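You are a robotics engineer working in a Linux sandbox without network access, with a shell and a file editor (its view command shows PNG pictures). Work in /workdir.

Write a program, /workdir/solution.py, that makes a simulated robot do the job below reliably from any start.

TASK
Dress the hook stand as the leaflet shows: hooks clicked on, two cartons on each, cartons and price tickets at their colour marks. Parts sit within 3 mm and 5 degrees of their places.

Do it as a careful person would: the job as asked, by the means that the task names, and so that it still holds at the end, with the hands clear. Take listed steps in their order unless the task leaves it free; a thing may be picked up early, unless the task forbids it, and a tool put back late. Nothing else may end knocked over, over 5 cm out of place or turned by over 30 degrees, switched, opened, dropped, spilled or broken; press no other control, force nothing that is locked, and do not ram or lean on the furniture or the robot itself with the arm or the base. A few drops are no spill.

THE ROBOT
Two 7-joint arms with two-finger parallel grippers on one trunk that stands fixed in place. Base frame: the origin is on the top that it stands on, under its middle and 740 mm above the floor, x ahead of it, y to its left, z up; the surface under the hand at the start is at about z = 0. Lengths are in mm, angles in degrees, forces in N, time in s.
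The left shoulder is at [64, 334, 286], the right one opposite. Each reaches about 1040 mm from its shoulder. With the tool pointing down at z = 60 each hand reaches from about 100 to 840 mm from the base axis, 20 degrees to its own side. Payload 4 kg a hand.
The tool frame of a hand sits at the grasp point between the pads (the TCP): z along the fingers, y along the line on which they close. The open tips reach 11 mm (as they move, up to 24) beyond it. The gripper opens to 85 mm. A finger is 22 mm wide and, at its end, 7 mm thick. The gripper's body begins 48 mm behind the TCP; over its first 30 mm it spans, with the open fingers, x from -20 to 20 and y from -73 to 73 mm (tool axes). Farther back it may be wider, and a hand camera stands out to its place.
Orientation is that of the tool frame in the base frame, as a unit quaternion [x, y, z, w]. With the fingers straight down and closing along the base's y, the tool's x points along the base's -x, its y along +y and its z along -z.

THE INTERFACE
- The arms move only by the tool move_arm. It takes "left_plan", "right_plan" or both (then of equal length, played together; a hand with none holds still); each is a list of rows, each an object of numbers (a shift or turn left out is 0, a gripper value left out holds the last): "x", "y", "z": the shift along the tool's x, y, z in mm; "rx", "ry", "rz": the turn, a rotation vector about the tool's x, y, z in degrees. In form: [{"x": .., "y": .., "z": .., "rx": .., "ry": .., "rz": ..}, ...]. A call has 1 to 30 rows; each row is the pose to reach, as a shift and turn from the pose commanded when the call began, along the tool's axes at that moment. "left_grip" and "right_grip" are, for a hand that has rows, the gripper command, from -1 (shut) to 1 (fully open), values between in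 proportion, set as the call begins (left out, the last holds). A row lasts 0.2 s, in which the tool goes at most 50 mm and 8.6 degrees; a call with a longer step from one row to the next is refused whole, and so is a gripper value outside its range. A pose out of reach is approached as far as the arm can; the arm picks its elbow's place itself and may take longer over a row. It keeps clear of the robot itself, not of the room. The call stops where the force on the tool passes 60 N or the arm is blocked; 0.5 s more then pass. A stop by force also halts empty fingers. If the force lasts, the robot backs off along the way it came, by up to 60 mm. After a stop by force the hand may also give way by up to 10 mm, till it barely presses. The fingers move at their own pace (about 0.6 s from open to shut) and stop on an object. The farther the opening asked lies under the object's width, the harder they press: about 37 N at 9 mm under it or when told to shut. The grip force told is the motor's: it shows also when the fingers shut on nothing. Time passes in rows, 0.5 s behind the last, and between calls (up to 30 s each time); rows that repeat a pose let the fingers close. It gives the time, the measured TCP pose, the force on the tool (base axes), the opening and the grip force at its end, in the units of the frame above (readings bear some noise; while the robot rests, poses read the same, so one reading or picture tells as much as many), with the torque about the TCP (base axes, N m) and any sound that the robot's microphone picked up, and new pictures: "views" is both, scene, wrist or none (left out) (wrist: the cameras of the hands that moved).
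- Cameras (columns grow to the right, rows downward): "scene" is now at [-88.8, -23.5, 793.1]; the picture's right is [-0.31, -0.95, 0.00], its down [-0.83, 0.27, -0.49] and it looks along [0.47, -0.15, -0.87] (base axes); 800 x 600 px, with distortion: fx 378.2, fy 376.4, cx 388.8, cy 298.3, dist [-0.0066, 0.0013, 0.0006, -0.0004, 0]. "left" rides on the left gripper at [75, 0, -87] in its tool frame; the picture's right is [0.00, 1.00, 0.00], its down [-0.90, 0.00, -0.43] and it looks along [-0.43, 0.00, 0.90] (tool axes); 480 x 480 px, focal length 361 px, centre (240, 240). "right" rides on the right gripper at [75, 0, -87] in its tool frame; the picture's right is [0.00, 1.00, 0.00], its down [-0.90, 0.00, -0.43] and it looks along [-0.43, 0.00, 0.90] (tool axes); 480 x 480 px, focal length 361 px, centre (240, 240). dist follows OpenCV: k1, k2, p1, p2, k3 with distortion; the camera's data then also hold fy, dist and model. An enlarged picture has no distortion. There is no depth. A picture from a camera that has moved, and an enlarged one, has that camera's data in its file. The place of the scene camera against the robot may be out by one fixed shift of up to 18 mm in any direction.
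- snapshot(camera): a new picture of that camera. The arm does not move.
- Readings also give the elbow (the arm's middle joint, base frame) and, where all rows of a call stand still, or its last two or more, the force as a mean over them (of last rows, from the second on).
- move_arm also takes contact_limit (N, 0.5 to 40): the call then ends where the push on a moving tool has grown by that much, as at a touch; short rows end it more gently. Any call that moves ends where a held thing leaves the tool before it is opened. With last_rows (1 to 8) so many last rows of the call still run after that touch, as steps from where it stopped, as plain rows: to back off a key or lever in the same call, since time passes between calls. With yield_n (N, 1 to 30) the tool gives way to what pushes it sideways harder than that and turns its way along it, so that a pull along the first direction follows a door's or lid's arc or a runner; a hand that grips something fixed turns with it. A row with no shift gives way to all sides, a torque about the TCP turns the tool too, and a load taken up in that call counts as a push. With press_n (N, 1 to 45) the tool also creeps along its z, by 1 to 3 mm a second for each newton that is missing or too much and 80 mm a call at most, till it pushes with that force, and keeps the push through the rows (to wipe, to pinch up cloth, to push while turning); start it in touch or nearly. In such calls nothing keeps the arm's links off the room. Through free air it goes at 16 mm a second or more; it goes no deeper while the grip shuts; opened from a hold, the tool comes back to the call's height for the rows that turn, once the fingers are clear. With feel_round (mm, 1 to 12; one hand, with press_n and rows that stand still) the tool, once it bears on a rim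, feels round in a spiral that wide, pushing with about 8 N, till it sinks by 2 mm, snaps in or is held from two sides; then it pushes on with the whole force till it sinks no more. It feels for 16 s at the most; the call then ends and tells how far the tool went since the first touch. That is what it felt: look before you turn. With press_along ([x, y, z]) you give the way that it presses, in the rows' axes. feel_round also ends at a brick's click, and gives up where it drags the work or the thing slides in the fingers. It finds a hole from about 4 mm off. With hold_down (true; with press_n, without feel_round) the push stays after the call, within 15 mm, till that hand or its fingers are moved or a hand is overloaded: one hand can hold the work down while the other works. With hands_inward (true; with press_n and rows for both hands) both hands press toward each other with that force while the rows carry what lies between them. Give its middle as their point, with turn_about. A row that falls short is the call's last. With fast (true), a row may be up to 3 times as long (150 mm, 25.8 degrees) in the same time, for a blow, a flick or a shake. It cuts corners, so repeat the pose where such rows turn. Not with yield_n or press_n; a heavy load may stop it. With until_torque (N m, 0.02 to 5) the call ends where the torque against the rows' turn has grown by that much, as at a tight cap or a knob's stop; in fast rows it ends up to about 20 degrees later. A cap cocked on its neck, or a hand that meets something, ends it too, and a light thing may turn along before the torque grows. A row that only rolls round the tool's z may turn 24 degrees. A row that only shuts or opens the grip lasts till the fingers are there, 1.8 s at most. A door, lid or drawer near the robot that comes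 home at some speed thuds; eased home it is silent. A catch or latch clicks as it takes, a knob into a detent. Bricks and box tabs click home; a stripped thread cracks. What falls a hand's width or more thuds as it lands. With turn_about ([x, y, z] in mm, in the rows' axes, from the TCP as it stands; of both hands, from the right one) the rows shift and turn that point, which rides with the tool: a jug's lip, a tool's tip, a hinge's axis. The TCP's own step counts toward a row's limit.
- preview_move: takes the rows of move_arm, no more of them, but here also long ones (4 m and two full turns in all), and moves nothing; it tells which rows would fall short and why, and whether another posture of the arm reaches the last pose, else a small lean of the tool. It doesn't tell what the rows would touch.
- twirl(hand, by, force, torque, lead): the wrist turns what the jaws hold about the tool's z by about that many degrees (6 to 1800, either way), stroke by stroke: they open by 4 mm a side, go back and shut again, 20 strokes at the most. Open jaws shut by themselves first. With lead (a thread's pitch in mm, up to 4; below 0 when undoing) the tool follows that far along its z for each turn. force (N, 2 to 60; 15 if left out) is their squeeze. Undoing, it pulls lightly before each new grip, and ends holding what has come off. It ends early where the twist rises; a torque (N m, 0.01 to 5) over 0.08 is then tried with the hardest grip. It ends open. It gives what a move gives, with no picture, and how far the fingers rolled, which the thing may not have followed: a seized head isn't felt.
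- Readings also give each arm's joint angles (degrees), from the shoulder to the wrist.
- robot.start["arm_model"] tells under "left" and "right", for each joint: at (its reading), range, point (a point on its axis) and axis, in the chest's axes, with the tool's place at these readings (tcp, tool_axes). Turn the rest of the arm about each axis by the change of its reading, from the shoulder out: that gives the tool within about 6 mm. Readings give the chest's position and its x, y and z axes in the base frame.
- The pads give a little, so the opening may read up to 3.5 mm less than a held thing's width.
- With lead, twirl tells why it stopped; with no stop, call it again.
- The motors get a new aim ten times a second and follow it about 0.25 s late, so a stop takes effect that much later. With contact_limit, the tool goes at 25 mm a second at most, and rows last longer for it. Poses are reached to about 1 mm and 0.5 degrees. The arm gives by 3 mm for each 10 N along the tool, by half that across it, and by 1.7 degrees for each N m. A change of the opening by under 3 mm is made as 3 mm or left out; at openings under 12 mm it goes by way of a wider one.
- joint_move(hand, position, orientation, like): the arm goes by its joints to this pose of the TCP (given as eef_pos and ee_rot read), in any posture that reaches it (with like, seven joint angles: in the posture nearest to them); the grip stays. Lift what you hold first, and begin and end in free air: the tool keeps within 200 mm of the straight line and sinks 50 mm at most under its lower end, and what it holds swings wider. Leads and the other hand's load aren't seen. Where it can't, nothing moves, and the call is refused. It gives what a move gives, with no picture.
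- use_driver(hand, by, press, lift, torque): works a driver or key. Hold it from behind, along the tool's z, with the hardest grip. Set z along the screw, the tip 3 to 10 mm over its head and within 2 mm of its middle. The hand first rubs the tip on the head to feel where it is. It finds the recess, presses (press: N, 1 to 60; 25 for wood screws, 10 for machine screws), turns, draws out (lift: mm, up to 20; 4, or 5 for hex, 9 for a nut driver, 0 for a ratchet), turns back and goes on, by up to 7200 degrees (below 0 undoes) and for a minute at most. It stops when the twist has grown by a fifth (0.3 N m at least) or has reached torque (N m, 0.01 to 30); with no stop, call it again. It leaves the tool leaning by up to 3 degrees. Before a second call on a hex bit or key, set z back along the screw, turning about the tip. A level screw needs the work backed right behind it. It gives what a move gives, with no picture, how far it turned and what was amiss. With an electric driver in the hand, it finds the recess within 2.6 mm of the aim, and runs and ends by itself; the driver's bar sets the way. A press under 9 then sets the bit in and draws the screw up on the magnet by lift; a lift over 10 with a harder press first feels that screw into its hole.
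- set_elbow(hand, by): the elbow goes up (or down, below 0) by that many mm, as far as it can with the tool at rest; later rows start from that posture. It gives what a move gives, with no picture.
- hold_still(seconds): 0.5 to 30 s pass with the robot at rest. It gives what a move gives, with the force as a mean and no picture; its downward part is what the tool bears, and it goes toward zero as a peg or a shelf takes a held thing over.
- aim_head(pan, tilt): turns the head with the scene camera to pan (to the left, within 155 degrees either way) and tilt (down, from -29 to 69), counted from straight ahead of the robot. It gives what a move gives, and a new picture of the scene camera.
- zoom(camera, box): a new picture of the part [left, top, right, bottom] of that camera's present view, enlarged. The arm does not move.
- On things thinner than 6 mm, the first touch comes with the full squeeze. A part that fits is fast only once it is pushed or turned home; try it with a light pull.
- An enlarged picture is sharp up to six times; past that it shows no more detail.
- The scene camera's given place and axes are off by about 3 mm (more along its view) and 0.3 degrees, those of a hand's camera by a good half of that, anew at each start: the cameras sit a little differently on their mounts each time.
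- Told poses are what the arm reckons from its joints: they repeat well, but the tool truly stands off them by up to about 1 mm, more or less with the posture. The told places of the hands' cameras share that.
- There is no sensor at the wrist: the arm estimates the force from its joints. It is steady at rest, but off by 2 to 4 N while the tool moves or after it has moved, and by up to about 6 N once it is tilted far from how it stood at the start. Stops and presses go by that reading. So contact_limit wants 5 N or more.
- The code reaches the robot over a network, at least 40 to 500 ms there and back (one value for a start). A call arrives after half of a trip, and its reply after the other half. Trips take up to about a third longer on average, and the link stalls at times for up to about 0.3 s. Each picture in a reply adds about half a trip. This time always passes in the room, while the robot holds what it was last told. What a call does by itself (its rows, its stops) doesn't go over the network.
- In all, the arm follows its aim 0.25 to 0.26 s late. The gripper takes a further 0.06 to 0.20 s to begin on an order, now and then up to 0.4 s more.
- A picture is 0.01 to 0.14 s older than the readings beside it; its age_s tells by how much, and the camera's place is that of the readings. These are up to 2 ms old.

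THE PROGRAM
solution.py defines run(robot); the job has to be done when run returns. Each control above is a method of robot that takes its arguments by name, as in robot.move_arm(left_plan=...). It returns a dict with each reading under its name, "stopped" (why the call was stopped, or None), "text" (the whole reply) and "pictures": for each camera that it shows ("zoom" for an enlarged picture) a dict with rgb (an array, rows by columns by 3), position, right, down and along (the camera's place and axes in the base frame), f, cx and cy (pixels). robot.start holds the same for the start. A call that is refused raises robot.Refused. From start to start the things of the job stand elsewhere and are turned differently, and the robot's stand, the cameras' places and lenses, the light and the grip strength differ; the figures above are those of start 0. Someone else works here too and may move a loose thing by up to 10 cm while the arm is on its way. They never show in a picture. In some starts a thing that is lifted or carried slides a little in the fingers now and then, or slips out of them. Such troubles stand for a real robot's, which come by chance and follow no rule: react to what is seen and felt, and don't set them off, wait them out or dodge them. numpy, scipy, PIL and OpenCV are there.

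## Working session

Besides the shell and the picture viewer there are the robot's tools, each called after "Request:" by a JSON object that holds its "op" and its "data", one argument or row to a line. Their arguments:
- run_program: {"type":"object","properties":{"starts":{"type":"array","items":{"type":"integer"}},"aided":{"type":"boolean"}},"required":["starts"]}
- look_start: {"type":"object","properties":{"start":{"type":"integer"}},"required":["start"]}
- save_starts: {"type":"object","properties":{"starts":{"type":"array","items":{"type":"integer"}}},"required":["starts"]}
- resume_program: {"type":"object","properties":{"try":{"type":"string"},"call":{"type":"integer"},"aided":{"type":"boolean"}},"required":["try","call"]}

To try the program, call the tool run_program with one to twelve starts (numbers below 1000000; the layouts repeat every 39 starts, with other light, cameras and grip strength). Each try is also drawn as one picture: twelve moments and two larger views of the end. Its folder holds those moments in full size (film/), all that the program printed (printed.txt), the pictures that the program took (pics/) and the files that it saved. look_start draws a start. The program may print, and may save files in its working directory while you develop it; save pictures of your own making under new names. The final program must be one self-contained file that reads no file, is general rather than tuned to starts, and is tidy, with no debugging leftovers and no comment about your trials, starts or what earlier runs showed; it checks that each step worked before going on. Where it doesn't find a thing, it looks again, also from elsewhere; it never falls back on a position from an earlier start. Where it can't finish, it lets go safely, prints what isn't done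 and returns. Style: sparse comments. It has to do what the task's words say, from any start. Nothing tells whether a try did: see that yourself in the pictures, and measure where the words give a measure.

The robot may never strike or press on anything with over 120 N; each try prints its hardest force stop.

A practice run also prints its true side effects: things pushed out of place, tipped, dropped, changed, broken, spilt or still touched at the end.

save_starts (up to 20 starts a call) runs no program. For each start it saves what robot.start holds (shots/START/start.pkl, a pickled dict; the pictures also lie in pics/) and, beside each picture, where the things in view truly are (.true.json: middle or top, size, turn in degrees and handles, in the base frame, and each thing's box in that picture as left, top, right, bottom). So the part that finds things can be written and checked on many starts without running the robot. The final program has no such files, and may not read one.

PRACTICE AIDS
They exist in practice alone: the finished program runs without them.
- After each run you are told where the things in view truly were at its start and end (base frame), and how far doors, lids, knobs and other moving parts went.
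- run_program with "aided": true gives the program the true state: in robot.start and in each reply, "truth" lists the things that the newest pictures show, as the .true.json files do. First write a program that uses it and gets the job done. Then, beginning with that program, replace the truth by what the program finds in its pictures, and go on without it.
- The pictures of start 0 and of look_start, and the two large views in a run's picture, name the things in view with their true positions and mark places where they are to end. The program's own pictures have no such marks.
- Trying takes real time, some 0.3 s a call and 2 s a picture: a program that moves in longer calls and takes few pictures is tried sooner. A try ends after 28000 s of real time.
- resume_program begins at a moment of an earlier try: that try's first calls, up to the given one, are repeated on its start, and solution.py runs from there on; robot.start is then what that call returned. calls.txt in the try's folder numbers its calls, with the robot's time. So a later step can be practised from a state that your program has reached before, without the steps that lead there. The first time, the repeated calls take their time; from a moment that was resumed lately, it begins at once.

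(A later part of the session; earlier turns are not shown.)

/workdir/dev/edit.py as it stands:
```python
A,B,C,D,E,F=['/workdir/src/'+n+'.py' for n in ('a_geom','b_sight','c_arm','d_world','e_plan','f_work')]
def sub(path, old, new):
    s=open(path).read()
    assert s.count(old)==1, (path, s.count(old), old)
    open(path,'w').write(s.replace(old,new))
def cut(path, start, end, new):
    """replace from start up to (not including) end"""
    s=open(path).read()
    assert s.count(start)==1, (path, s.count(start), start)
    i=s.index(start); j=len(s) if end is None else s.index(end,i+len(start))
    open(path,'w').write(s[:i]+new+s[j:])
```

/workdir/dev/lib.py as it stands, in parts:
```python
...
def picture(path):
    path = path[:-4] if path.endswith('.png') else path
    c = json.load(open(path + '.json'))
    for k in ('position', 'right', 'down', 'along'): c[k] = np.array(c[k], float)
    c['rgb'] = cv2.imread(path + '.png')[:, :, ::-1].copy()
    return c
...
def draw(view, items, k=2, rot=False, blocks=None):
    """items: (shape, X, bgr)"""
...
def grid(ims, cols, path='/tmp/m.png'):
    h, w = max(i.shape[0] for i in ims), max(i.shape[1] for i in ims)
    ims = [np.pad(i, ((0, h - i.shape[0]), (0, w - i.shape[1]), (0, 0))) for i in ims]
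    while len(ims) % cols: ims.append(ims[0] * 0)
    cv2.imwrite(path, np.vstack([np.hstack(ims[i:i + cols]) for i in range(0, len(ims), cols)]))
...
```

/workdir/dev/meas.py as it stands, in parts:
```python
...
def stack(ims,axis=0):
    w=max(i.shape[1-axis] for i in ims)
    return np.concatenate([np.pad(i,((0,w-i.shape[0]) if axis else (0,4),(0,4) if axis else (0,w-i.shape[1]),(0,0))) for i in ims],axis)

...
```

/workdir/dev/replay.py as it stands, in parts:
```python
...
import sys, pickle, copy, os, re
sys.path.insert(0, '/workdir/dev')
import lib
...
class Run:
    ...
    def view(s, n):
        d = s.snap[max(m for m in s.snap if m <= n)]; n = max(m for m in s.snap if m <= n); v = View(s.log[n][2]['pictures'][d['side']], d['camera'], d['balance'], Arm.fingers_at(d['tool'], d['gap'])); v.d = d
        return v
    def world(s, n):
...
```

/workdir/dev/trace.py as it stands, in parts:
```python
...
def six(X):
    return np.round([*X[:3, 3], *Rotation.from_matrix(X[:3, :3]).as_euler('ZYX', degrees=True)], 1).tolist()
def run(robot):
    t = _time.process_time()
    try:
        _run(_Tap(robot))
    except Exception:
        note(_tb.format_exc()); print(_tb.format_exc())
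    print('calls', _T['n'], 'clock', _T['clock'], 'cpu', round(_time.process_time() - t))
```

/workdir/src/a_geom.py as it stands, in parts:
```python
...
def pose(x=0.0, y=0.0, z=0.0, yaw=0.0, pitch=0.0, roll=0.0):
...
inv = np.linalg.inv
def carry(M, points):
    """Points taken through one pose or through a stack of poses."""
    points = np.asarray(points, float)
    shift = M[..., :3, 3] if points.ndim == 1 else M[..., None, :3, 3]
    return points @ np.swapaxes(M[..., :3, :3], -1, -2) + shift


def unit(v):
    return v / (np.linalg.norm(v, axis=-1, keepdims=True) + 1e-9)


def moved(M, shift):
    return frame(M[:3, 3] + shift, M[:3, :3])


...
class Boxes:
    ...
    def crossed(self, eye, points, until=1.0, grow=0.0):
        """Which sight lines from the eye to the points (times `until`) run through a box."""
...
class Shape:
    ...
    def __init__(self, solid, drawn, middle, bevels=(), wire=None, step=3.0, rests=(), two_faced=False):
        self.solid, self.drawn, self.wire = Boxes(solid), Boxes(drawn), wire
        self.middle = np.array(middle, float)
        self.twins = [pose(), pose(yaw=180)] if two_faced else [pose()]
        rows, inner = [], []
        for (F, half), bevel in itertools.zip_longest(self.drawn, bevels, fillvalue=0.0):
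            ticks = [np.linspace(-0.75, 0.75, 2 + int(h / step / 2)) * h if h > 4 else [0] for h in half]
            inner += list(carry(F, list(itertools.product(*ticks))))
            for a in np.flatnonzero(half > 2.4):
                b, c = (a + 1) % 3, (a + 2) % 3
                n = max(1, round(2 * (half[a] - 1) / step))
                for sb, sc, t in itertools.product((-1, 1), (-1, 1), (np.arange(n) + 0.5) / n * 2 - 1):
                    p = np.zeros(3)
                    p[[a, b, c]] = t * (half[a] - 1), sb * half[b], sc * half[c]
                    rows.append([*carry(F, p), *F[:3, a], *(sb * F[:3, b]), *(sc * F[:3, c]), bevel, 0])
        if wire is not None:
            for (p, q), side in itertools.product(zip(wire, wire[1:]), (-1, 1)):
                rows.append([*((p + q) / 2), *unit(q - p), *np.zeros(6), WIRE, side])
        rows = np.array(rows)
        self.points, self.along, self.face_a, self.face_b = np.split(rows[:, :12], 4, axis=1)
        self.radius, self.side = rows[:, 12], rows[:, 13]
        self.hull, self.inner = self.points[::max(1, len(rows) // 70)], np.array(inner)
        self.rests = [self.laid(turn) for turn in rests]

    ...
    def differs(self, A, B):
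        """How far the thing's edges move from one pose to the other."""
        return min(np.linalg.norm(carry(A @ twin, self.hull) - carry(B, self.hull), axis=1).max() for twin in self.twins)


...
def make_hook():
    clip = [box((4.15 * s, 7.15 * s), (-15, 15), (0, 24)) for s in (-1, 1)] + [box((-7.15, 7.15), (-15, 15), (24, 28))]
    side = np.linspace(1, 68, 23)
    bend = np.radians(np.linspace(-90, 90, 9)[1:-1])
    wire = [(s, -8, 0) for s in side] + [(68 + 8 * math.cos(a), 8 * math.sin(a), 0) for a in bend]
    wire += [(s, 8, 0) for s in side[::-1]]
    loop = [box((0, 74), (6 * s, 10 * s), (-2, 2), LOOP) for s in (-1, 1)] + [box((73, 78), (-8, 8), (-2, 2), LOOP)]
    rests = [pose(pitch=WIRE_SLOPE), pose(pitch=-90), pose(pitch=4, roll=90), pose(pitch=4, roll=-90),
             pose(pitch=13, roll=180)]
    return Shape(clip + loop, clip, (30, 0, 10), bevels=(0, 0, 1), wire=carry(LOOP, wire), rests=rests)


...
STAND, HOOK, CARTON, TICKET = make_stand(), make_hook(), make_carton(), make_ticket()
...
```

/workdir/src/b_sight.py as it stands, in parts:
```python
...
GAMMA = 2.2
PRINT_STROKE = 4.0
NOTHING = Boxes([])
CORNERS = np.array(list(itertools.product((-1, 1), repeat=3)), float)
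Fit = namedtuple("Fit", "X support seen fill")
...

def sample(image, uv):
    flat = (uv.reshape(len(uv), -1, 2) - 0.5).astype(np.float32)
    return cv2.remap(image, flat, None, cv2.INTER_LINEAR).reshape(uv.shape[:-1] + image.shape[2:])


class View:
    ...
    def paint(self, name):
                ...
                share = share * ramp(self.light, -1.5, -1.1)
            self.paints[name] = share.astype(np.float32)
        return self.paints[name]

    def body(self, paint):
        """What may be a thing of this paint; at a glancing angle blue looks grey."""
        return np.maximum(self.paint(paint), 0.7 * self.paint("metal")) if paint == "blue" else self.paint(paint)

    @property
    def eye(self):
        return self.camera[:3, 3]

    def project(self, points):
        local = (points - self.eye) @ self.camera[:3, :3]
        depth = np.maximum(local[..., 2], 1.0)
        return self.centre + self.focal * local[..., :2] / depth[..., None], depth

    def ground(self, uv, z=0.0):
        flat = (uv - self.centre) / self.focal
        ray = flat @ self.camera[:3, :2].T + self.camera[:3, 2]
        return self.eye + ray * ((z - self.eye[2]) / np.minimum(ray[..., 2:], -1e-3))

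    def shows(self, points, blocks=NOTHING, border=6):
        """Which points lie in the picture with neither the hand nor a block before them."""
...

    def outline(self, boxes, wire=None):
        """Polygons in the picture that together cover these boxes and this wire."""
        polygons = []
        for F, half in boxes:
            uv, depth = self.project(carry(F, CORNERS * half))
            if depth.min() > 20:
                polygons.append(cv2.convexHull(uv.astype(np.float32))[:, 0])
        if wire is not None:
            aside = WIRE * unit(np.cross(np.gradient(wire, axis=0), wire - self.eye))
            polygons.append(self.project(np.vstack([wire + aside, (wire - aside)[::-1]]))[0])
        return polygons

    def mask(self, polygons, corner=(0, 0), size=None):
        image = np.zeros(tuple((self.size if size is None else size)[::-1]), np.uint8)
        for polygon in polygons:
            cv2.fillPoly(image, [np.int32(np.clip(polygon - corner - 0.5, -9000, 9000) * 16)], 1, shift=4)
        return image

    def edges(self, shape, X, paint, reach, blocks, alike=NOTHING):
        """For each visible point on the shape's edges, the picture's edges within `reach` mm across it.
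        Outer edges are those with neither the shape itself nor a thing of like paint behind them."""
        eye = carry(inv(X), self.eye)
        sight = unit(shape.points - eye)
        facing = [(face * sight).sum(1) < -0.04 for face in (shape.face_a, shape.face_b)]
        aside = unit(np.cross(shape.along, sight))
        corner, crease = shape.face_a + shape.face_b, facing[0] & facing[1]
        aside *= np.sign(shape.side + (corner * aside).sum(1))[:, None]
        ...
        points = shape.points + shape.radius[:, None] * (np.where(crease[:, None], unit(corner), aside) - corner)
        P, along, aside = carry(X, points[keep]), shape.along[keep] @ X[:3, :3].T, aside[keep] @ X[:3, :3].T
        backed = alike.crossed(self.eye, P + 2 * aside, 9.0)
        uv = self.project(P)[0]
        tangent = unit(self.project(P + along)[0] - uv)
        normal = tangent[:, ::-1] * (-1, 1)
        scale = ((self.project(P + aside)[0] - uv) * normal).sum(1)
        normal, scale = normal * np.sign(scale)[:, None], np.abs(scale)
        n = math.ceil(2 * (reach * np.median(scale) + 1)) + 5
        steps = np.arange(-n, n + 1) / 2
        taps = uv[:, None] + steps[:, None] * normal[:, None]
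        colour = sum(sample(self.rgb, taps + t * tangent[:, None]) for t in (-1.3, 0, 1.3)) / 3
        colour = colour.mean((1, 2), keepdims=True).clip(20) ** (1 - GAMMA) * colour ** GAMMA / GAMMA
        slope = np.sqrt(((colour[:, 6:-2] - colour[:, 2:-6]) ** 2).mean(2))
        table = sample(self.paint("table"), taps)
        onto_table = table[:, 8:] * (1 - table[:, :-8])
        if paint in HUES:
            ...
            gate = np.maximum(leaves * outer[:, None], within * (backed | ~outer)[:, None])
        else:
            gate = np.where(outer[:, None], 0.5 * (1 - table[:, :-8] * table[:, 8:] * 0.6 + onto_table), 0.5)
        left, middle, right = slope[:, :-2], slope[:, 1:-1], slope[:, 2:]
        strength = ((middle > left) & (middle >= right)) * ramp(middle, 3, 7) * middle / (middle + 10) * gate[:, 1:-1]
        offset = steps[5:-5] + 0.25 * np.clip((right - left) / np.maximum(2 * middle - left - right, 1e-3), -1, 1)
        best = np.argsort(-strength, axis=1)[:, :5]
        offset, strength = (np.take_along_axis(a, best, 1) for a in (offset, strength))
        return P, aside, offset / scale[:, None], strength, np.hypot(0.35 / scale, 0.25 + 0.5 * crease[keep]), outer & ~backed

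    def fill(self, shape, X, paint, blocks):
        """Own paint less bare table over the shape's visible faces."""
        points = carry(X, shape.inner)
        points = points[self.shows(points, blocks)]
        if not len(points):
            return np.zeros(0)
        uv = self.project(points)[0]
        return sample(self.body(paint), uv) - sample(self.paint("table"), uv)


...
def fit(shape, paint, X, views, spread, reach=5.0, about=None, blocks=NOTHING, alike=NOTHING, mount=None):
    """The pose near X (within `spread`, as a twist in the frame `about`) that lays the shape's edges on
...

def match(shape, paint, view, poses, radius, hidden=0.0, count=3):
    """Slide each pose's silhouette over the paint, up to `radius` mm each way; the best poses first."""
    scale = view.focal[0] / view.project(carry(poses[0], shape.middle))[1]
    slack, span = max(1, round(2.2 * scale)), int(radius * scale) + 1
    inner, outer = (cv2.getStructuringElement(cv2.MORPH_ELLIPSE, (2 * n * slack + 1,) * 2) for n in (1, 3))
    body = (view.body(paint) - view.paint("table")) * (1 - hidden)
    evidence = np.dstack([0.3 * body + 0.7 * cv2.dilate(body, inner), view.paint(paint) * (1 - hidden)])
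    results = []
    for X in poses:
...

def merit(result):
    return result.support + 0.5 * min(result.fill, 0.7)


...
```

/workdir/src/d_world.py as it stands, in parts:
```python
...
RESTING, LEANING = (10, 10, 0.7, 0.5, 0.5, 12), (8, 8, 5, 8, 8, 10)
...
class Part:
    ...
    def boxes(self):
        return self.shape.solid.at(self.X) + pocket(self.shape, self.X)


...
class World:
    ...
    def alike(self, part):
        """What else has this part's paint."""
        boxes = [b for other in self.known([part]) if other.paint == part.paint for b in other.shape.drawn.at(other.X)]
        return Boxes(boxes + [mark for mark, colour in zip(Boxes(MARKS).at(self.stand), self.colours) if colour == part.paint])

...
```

View /tmp/m.png

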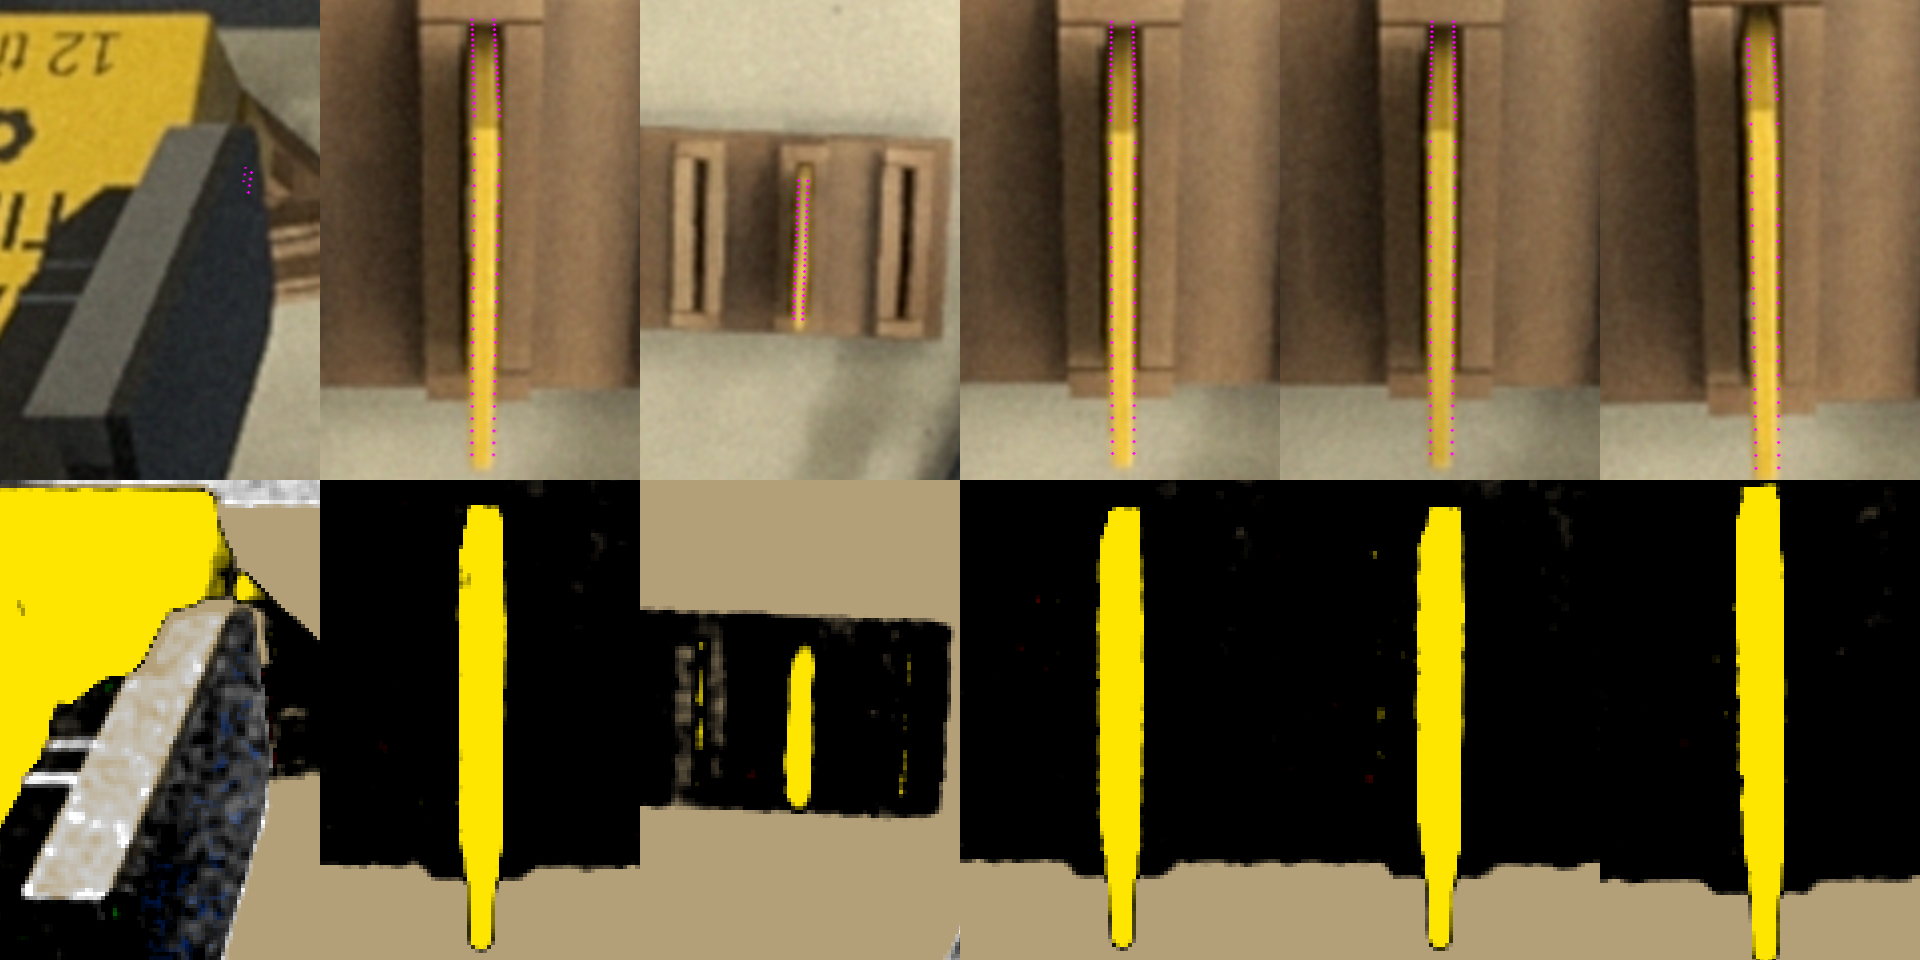

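```bash
cd /workdir && cp -r src /tmp/src_015 && python3 - <<'EOF'
import sys; sys.path.insert(0,'/workdir/dev')
from edit import *
sub(A,'for a in np.flatnonzero(half > 2.4):','for a in np.flatnonzero(half > 0.7 * step):')
sub(A,'n = max(1, round(2 * (half[a] - 1) / step))','n = max(2, round(2 * (half[a] - 1) / step))')
cut(B,'    def edges(self','        n = math.ceil(2 * (reach','''    def contour(self, shape, X, blocks=None):
        """Points on the shape's edges that face the camera (with `blocks`: and aren't hidden), the way across
        each edge, and whether it is a crease."""
        eye = carry(inv(X), self.eye)
        sight = unit(shape.points - eye)
        facing = [(face * sight).sum(1) < -0.04 for face in (shape.face_a, shape.face_b)]
        aside = unit(np.cross(shape.along, sight))
        corner, crease = shape.face_a + shape.face_b, facing[0] & facing[1]
        aside *= np.sign(shape.side + (corner * aside).sum(1))[:, None]
        keep = (facing[0] | facing[1] | (shape.side != 0)) & (np.abs((shape.along * sight).sum(1)) < 0.95)
        keep[keep] = ~shape.drawn.crossed(eye, shape.points[keep], 0.997, -0.3)
        if blocks is not None:
            keep[keep] = self.shows(carry(X, shape.points[keep]), blocks)
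        points = shape.points + shape.radius[:, None] * (np.where(crease[:, None], unit(corner), aside) - corner)
        P, along = carry(X, points[keep]), shape.along[keep] @ X[:3, :3].T
        uv = self.project(P)[0]
        return P, aside[keep] @ X[:3, :3].T, crease[keep], uv, unit(self.project(P + along)[0] - uv)

    def edges(self, shape, X, paint, reach, blocks, alike=NOTHING):
        """For each visible point on the shape's edges, the picture's edges within `reach` mm across it.
        Outer edges are those with neither the shape itself nor a thing of like paint behind them."""
        P, aside, crease, uv, tangent = self.contour(shape, X, blocks)
        if len(P) < 4:
            return None
        outer = ~crease & ~Boxes(shape.drawn.at(X)).crossed(self.eye, P + 1.2 * aside, 9.0)
        backed = alike.crossed(self.eye, P + 2 * aside, 9.0)
        normal = tangent[:, ::-1] * (-1, 1)
        scale = ((self.project(P + aside)[0] - uv) * normal).sum(1)
        normal, scale = normal * np.sign(scale)[:, None], np.abs(scale)
''')
sub(B,'0.25 + 0.5 * crease[keep])','0.25 + 0.5 * crease)')
sub(B,'''    @property
    def eye(self):''','''    @functools.cached_property
    def grain(self):
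        """Which way the picture's edges run. Bright metal takes on any colour, so it is known by this."""
        image = cv2.GaussianBlur(np.log(self.rgb + 25), (0, 0), 0.7)
        du, dv = (cv2.Sobel(image, cv2.CV_32F, *order, scale=1 / 8) for order in ((1, 0), (0, 1)))
        field = doubled(np.stack([dv, -du], -1)).mean(2)
        return field / (np.linalg.norm(field, axis=2, keepdims=True) + FAINT_EDGE ** 2)

    @property
    def eye(self):''')
sub(B,'''def sample(image''','''def doubled(v):
    """Directions with their angles doubled, so that their sense doesn't count."""
    return np.stack([v[..., 0] ** 2 - v[..., 1] ** 2, 2 * v[..., 0] * v[..., 1]], -1)


def sample(image''')
sub(B,'PRINT_STROKE = 4.0\n','PRINT_STROKE = 4.0\nFAINT_EDGE = 0.02\n')
sub(B,'''        """Own paint less bare table over the shape's visible faces."""
''','''        """Own paint less bare table over the shape's visible faces; for metal, how well the edges run along its own."""
        if paint == "metal":
            *_, uv, tangent = self.contour(shape, X, blocks)
            return (sample(self.grain, uv) * doubled(tangent)).sum(1) if len(uv) else np.zeros(0)
''')
cut(B,'def match(','def merit(','''def paint_stencil(shape, X, view, slack):
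    """The silhouette and, counting against, a ring round it; with the place of its corner in the picture."""
    polygons = view.outline(shape.drawn.at(X))
    corners = np.vstack(polygons)
    low = np.floor(corners.min(0)).astype(int) - 3 * slack - 1
    inside = view.mask(polygons, low, np.ceil(corners.max(0)).astype(int) + 3 * slack + 2 - low)
    ring = cv2.dilate(inside, disc(3 * slack)) - cv2.dilate(inside, disc(slack))
    return np.dstack([inside / max(inside.sum(), 1), ring / -max(float(ring.sum()), 1)]), low


def grain_stencil(shape, X, view, _):
    *_, uv, tangent = view.contour(shape, X)
    low, pixels = uv.min(0).astype(int), uv.astype(int)
    stencil = np.zeros((*(pixels.max(0) - low + 1)[::-1], 2))
    np.add.at(stencil, tuple((pixels - low).T[::-1]), doubled(tangent) / len(uv))
    return stencil, low


def disc(radius):
    return cv2.getStructuringElement(cv2.MORPH_ELLIPSE, (2 * radius + 1,) * 2)


def match(shape, paint, view, poses, radius, hidden=0.0, count=3):
    """Slide each pose's stencil over the picture, up to `radius` mm each way; the best poses first."""
    scale = view.focal[0] / view.project(carry(poses[0], shape.middle))[1]
    slack, span = max(1, round(2.2 * scale)), int(radius * scale) + 1
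    if paint == "metal":
        make, evidence = grain_stencil, cv2.GaussianBlur(view.grain * np.atleast_3d(1 - hidden), (0, 0), 0.8 * scale)
    else:
        body = (view.body(paint) - view.paint("table")) * (1 - hidden)
        make = paint_stencil
        evidence = np.dstack([0.3 * body + 0.7 * cv2.dilate(body, disc(slack)), view.paint(paint) * (1 - hidden)])
    results = []
    for X in poses:
        if view.project(carry(X, shape.hull))[1].min() < 80:
            continue
        stencil, low = make(shape, X, view, slack)
        window = cv2.warpAffine(evidence, np.float32([[1, 0, span - low[0]], [0, 1, span - low[1]]]),
                                tuple(n + 2 * span for n in stencil.shape[1::-1]), flags=cv2.INTER_NEAREST)
        _, score, _, at = cv2.minMaxLoc(cv2.matchTemplate(window, stencil.astype(np.float32), cv2.TM_CCORR))
        middle = carry(X, shape.middle)
        results.append((score, moved(X, view.ground(view.project(middle)[0] + at - span, middle[2]) - middle)))
    best = []
    for score, X in sorted(results, key=lambda r: -r[0]):
        if len(best) < count and all(shape.differs(X, other) > 14 for _, other in best):
            best.append((score, X))
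    return best


''')
cut(B,'    def outline(self','    def mask(','''    def outline(self, boxes):
        """Polygons in the picture that together cover these boxes."""
        projected = (self.project(carry(F, CORNERS * half)) for F, half in boxes)
        return [cv2.convexHull(uv.astype(np.float32))[:, 0] for uv, depth in projected if depth.min() > 20]

''')
sub(A,'self.solid, self.drawn, self.wire = Boxes(solid), Boxes(drawn), wire','self.solid, self.drawn = Boxes(solid), Boxes(drawn)')
EOF
cat > /tmp/hk.py <<'EOF'
import sys,time; sys.path.insert(0,'/workdir/dev')
from replay import *
r=Run('015_start2'); ims=[]
for n in (46,47,61,62,130,131,133,134,136,137,138,139):
    if n not in r.snap: continue
    v,W=r.view(n),r.world(n)
    tgt=np.array([100,-614,13.]); 
    if not v.shows(tgt[None])[0]: continue
    for p in W.parts:
        if p.shape is HOOK and p.X is not None and np.linalg.norm(p.middle-tgt)<60: p.X=None; part=p
    poses=[pose(*tgt[:2],0,yaw)@rest for rest in HOOK.rests for yaw in range(0,360,6)]
    t=time.time(); hits=match(HOOK,'metal',v,poses,38,0.0,count=5); t=time.time()-t
    print(n,round(np.linalg.norm(v.eye-tgt)),round(t,2))
    for s,X in hits:
        f=fit(HOOK,'metal',X,[v],RESTING,4.); print('   ',round(s,2),six(f.X),np.round(f[1:],2))
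    g=np.linalg.norm(v.grain,axis=2); ims+= [draw(v,[(HOOK,hits[0][1],(255,0,255))],1),cv2.cvtColor(np.uint8(g*255),cv2.COLOR_GRAY2BGR)]
grid(ims[:12],4)
EOF
python3 /tmp/hk.py
```

```text
Traceback (most recent call last):
  File "/tmp/hk.py", line 12, in <module>
    t=time.time(); hits=match(HOOK,'metal',v,poses,38,0.0,count=5); t=time.time()-t
                        ~~~~~^^^^^^^^^^^^^^^^^^^^^^^^^^^^^^^^^^^^^
  File "/workdir/src/b_sight.py", line 281, in match
    _, score, _, at = cv2.minMaxLoc(cv2.matchTemplate(window, stencil.astype(np.float32), cv2.TM_CCORR))
                                    ~~~~~~~~~~~~~~~~~^^^^^^^^^^^^^^^^^^^^^^^^^^^^^^^^^^^^^^^^^^^^^^^^^^
cv2.error: OpenCV(4.12.0) /io/opencv/modules/imgproc/src/templmatch.cpp:1168: error: (-215:Assertion failed) (depth == CV_8U || depth == CV_32F) && type == _templ.type() && _img.dims() <= 2 in function 'matchTemplate'
```

View /tmp/m.png

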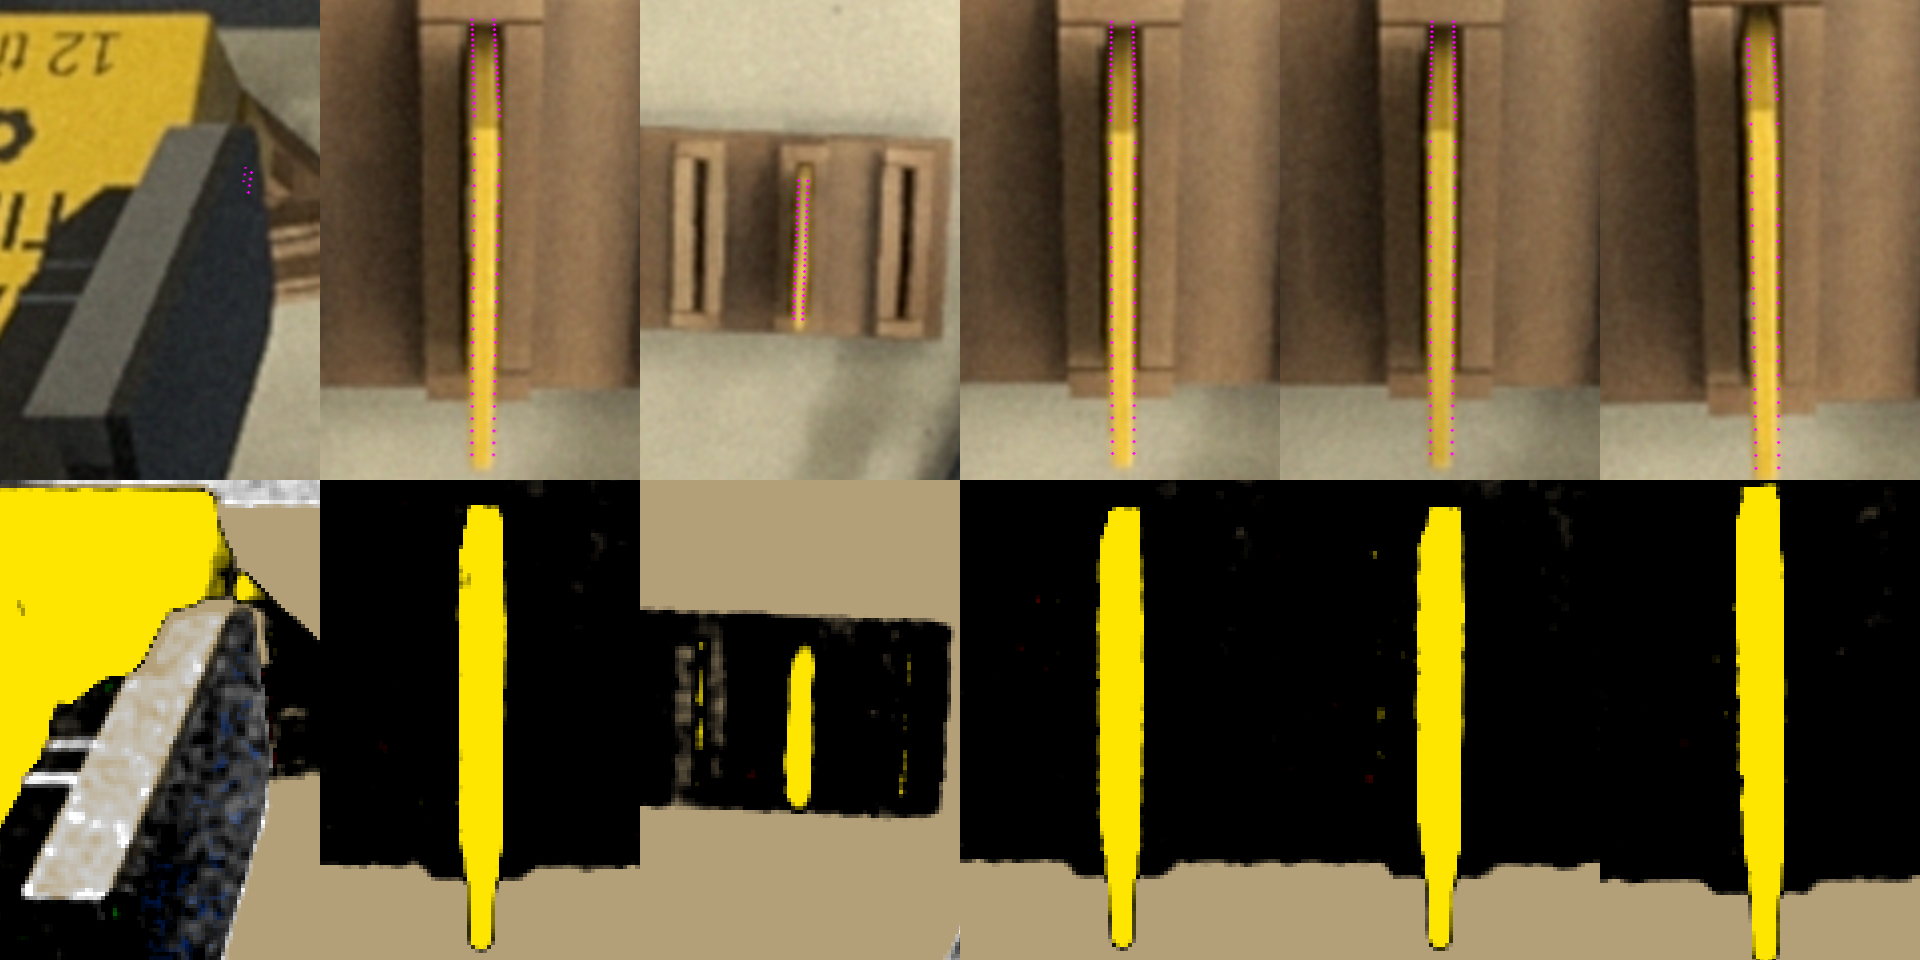

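```bash
cd /workdir && python3 - <<'EOF'
import sys; sys.path.insert(0,'/workdir/dev')
from edit import *
sub(B,'view.grain * np.atleast_3d(1 - hidden)','view.grain * np.atleast_3d(np.float32(1 - hidden))')
EOF
python3 /tmp/hk.py
```

```text
46 510 0.45
    0.59 [79.5, -589.8, 7.2, 119.0, -90.0, -125.9] [ 0.82 22.    0.25]
    0.46 [74.2, -585.6, 15.4, 100.5, 4.0, 90.0] [ 0.31 13.    0.03]
    0.45 [79.7, -625.1, 15.4, 83.9, 4.0, -90.0] [ 0.32 31.    0.16]
    0.42 [132.9, -606.9, 15.4, 172.1, 3.6, -89.9] [  0.82 141.     0.5 ]
    0.41 [40.3, -597.1, 0.7, 0.5, 5.0, -0.0] [  0.73 156.     0.39]
47 414 0.49
    0.63 [130.7, -618.7, 29.0, 178.2, 12.7, 180.0] [ 0.52 58.    0.56]
    0.59 [132.5, -617.4, 28.8, -165.5, 12.5, -180.0] [ 0.61 51.    0.51]
    0.51 [130.6, -617.8, 29.1, 174.6, 12.8, 179.9] [  0.47 107.     0.52]
    0.47 [132.2, -617.6, 28.9, -164.5, 13.0, -180.0] [ 0.59 51.    0.53]
    0.47 [125.0, -579.1, 15.6, 10.9, 4.0, -90.2] [  0.48 123.     0.4 ]
61 442 0.45
    0.54 [131.8, -622.6, 0.6, 173.1, 5.1, 0.1] [  0.89 125.     0.59]
    0.54 [122.8, -617.3, 29.1, 175.9, 13.2, -179.8] [  0.8  158.     0.58]
    0.5 [112.0, -616.2, 7.2, 15.4, -89.5, 158.3] [ 0.44 48.    0.42]
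    0.49 [130.1, -632.4, 15.5, 175.4, 4.0, 90.0] [  0.7  132.     0.49]
    0.48 [107.2, -635.5, 7.2, 57.0, -89.7, -154.3] [ 0.45 51.    0.51]
62 470 0.45
    0.44 [130.9, -618.7, 28.8, 172.3, 12.9, 180.0] [  0.62 141.     0.52]
    0.42 [132.8, -618.8, 0.5, 169.9, 4.9, -0.1] [  0.43 121.     0.49]
    0.32 [136.7, -610.5, 15.5, 168.0, 4.0, -90.1] [  0.45 125.     0.33]
    0.31 [54.4, -610.5, 15.4, 89.4, 3.9, 90.0] [  0.58 146.     0.19]
    0.29 [63.8, -609.4, 15.5, -104.5, 4.0, -90.0] [  0.46 174.     0.35]
133 446 0.45
    0.5 [111.1, -625.7, 7.2, -26.2, -89.5, -167.9] [ 0.38 40.    0.51]
    0.48 [135.1, -632.3, 7.2, 146.4, -89.6, -167.2] [ 0.39 49.    0.36]
    0.46 [133.6, -613.4, 0.8, 175.5, 5.0, -0.1] [  0.86 147.     0.45]
    0.44 [54.0, -613.0, 15.4, 92.1, 3.9, 90.1] [  0.79 132.     0.25]
    0.43 [48.3, -612.5, 29.0, -0.3, 13.1, -180.0] [  0.83 139.     0.45]
134 459 0.46
    0.48 [130.1, -618.6, 28.9, 177.0, 13.0, -179.9] [  0.72 141.     0.57]
    0.47 [132.2, -619.0, 0.5, 177.7, 4.8, 0.1] [  0.49 124.     0.5 ]
    0.33 [67.5, -612.7, 0.6, 94.0, 5.0, 0.0] [  0.39 174.     0.31]
    0.32 [129.9, -618.7, 28.9, 173.0, 12.9, 179.9] [  0.39 140.     0.44]
    0.31 [133.6, -630.0, 15.4, -178.2, 4.0, 90.1] [  0.5  126.     0.31]
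136 440 0.45
    0.5 [130.6, -627.8, 15.3, 178.9, 3.9, 89.5] [  0.9  130.     0.56]
    0.47 [131.6, -616.1, 0.7, 175.4, 4.8, 0.0] [  0.86 125.     0.47]
    0.43 [109.7, -626.1, 7.2, -2.5, -89.5, -179.3] [ 0.33 46.    0.39]
    0.42 [132.3, -607.2, 15.4, 170.4, 3.8, -90.2] [  0.73 131.     0.45]
    0.42 [131.7, -619.2, 29.1, 172.9, 13.1, -180.0] [  0.73 151.     0.46]
137 422 0.49
    0.51 [139.1, -618.9, 29.1, 172.8, 13.0, 180.0] [  0.81 150.     0.53]
    0.47 [146.9, -614.7, 0.7, 176.0, 5.0, -0.1] [  0.71 147.     0.43]
    0.44 [53.0, -607.9, 0.6, -4.2, 4.9, -0.0] [  0.75 136.     0.47]
    0.38 [130.6, -621.2, 15.5, 171.1, 4.0, -90.1] [  0.7  141.     0.38]
    0.38 [37.1, -612.4, 29.0, -0.1, 13.1, -180.0] [  0.86 146.     0.37]
138 522 0.45
    0.44 [130.3, -618.0, 28.9, 177.7, 13.0, -180.0] [  0.49 141.     0.48]
    0.38 [131.8, -619.2, 0.5, 179.1, 4.7, 0.0] [  0.37 125.     0.4 ]
    0.34 [133.3, -617.4, 0.7, -169.3, 5.0, 0.1] [  0.24 121.     0.35]
    0.31 [132.1, -616.7, 28.9, -168.5, 13.1, -179.9] [  0.17 141.     0.3 ]
    0.3 [52.1, -593.5, 15.4, -81.3, 4.0, 90.0] [  0.43 166.     0.3 ]
```

```bash
cd /workdir && python3 - <<'EOF'
import sys; sys.path.insert(0,'/workdir/dev')
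from replay import *
r=Run('015_start2'); ims=[]
X=pose(130.7,-618.5,29,176,13,180)
for n in (47,61,62,133,134,136,137,138):
    v=r.view(n); c=v.project(np.array([100,-614,13.]))[0]; k=5
    x,y=np.clip(c*k-(240,240),0,480*k-480).astype(int)
    a=draw(v,[(HOOK,X,(255,0,255))],k); b=draw(v,[],k)
    ims.append(np.hstack([b[y:y+480,x:x+480],a[y:y+480,x:x+480]]))
grid(ims,2); cv2.imwrite('/tmp/m.png',cv2.resize(cv2.imread('/tmp/m.png'),None,fx=.8,fy=.8,interpolation=cv2.INTER_AREA))
EOF
```

```text
(no output)
```

View /tmp/m.png

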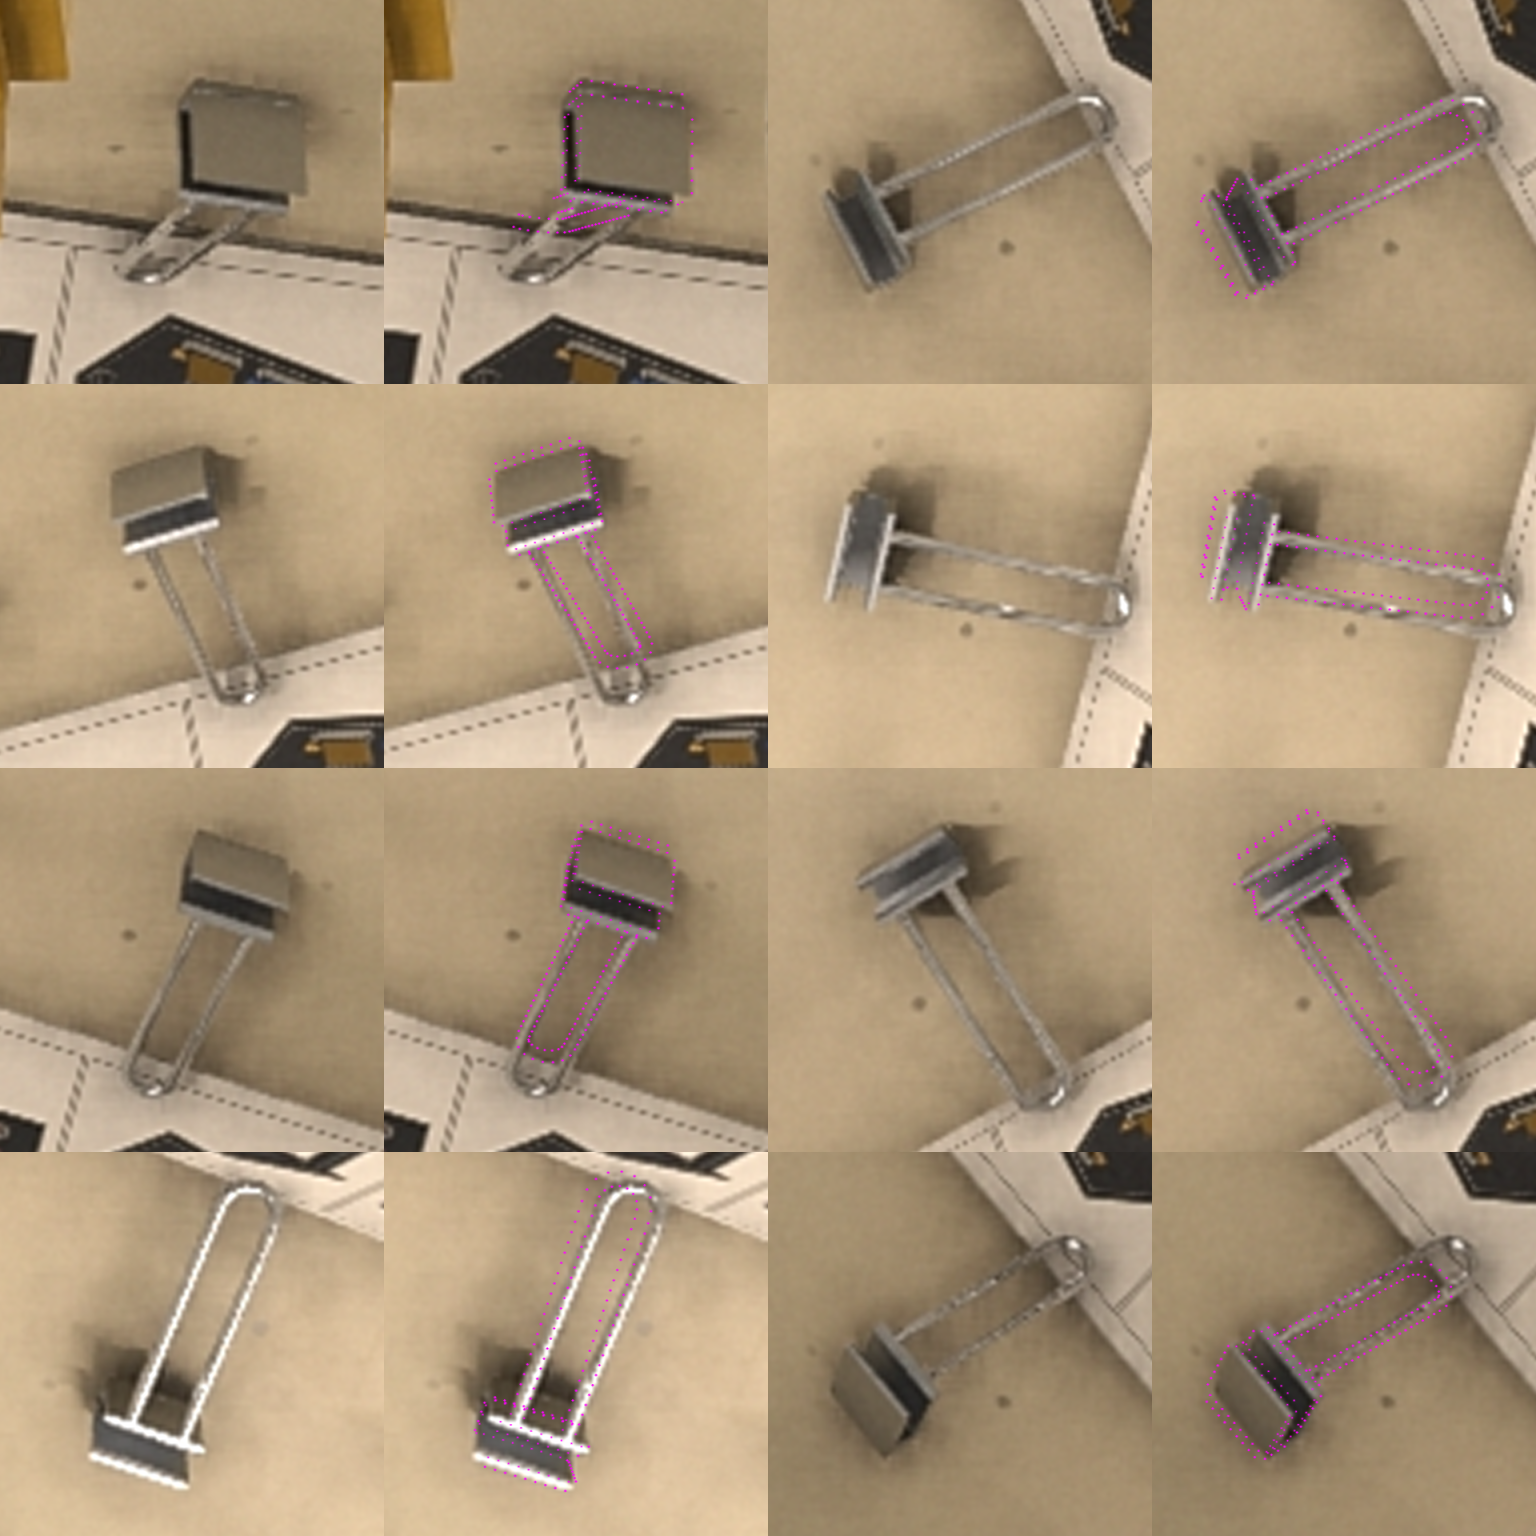

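```bash
cd /workdir && python3 - <<'EOF'
import sys; sys.path.insert(0,'/workdir/dev')
from edit import *
sub(A,'pose(pitch=13, roll=180)]','pose(roll=180), pose(pitch=13, roll=180)]')
EOF
cat > /tmp/hk2.py <<'EOF'
import sys,time; sys.path.insert(0,'/workdir/dev')
from replay import *
r=Run('015_start2'); tgt=np.array([100,-614,13.])
ns=(47,61,62,133,134,136,137,138); V={n:r.view(n) for n in ns}
for a,b in list(itertools.permutations(ns,2))[::3]:
    v=V[b]; out=[]
    for k,rest in enumerate(HOOK.rests):
        for s,X in match(HOOK,'metal',v,[pose(*tgt[:2],0,yaw)@rest for yaw in range(0,360,6)],38,0.0,count=2):
            X=fit(HOOK,'metal',X,[v],RESTING,3.).X
            f=fit(HOOK,'metal',X,[V[a],v],RESTING,4.); out.append((merit(f),k,s,f))
    out.sort(key=lambda o:-o[0])
    ang=np.degrees(np.arccos(unit(V[a].eye-tgt)@unit(v.eye-tgt)))
    print(a,b,round(ang),' | '.join(f'r{k} {s:.2f} {f.support:.2f} {f.fill:.2f} {f.seen}' for m,k,s,f in out[:4]),six(out[0][3].X))
EOF
python3 /tmp/hk2.py
```

```text
47 61 56 r4 0.65 0.87 0.64 270 | r5 0.53 0.70 0.51 233 | r4 0.40 0.76 0.32 233 | r2 0.49 0.69 0.43 226 [132.3, -618.5, 27.9, 173.8, 0.4, -179.9]
47 134 32 r4 0.56 0.75 0.60 277 | r5 0.32 0.63 0.55 210 | r5 0.48 0.62 0.55 210 | r1 0.30 0.49 0.33 296 [131.4, -618.9, 27.5, 174.0, 0.8, 180.0]
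47 138 32 r4 0.50 0.71 0.57 277 | r5 0.44 0.48 0.49 214 | r4 0.29 0.48 0.47 277 | r0 0.38 0.36 0.38 213 [132.0, -618.4, 27.9, 173.7, 0.6, -180.0]
61 133 22 r4 0.52 0.94 0.63 279 | r5 0.36 0.79 0.40 296 | r4 0.38 0.79 0.36 269 | r2 0.38 0.73 0.48 264 [132.2, -618.8, 27.4, 173.9, 0.0, 180.0]
61 137 35 r4 0.55 0.93 0.62 273 | r4 0.42 0.83 0.46 290 | r3 0.31 0.72 0.38 272 | r5 0.51 0.65 0.42 290 [132.1, -618.8, 26.8, 174.3, 0.2, -179.8]
62 61 33 r4 0.65 0.81 0.63 284 | r4 0.40 0.68 0.33 254 | r5 0.53 0.61 0.43 298 | r3 0.47 0.60 0.42 256 [132.2, -618.9, 27.8, 173.9, 0.1, -179.9]
62 136 26 r4 0.54 0.82 0.56 285 | r5 0.42 0.66 0.49 290 | r4 0.35 0.72 0.25 254 | r2 0.50 0.69 0.32 261 [131.5, -618.8, 27.3, 174.5, -0.1, 180.0]
133 47 68 r4 0.54 0.86 0.59 273 | r5 0.63 0.65 0.47 262 | r0 0.35 0.56 0.38 234 | r1 0.36 0.52 0.28 229 [130.4, -618.9, 27.1, 173.9, 0.6, 179.9]
133 134 37 r4 0.56 0.85 0.58 287 | r5 0.48 0.61 0.43 288 | r5 0.32 0.61 0.43 287 | r2 0.31 0.62 0.37 260 [131.6, -618.9, 27.9, 174.2, 0.2, -180.0]
133 138 40 r4 0.50 0.78 0.54 286 | r4 0.29 0.76 0.54 286 | r2 0.32 0.60 0.25 294 | r5 0.44 0.54 0.35 289 [131.7, -618.6, 27.3, 174.1, 0.4, -180.0]
134 62 19 r4 0.52 0.74 0.58 292 | r5 0.44 0.51 0.48 281 | r1 0.30 0.62 0.24 246 | r2 0.30 0.58 0.22 300 [131.9, -618.9, 28.0, 174.3, 0.4, -180.0]
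134 137 59 r4 0.55 0.81 0.57 281 | r4 0.42 0.65 0.36 280 | r5 0.51 0.57 0.41 282 | r5 0.38 0.64 0.23 279 [131.2, -618.9, 27.5, 174.5, 0.4, -179.8]
136 61 14 r4 0.65 0.95 0.64 277 | r2 0.49 0.79 0.53 262 | r4 0.40 0.79 0.42 259 | r3 0.47 0.71 0.47 261 [131.4, -618.9, 27.2, 174.0, -0.2, -179.9]
136 134 29 r4 0.56 0.85 0.58 285 | r2 0.31 0.64 0.44 258 | r5 0.32 0.58 0.45 288 | r5 0.48 0.58 0.45 290 [131.2, -619.0, 27.6, 174.2, 0.1, -179.9]
137 47 90 r4 0.54 0.79 0.57 267 | r5 0.63 0.68 0.53 257 | r0 0.35 0.59 0.41 244 | r0 0.46 0.49 0.30 225 [130.9, -618.9, 27.3, 174.3, 1.0, 179.9]
137 133 25 r4 0.52 0.89 0.57 276 | r5 0.36 0.84 0.48 293 | r4 0.38 0.82 0.45 294 | r5 0.43 0.82 0.40 285 [130.5, -619.1, 28.3, 174.5, 0.1, -179.9]
137 138 59 r4 0.29 0.71 0.53 280 | r4 0.50 0.70 0.53 280 | r5 0.44 0.60 0.42 284 | r3 0.28 0.53 0.28 277 [131.3, -618.7, 26.9, 174.5, 0.4, -179.8]
138 62 25 r4 0.52 0.66 0.55 291 | r1 0.30 0.62 0.23 243 | r5 0.44 0.46 0.40 283 | r2 0.30 0.55 0.22 305 [131.6, -618.6, 27.3, 174.2, 0.4, -180.0]
138 136 31 r4 0.54 0.76 0.54 284 | r2 0.50 0.61 0.36 259 | r3 0.41 0.64 0.25 270 | r5 0.42 0.54 0.37 293 [131.2, -618.7, 26.9, 174.3, 0.2, -180.0]
```

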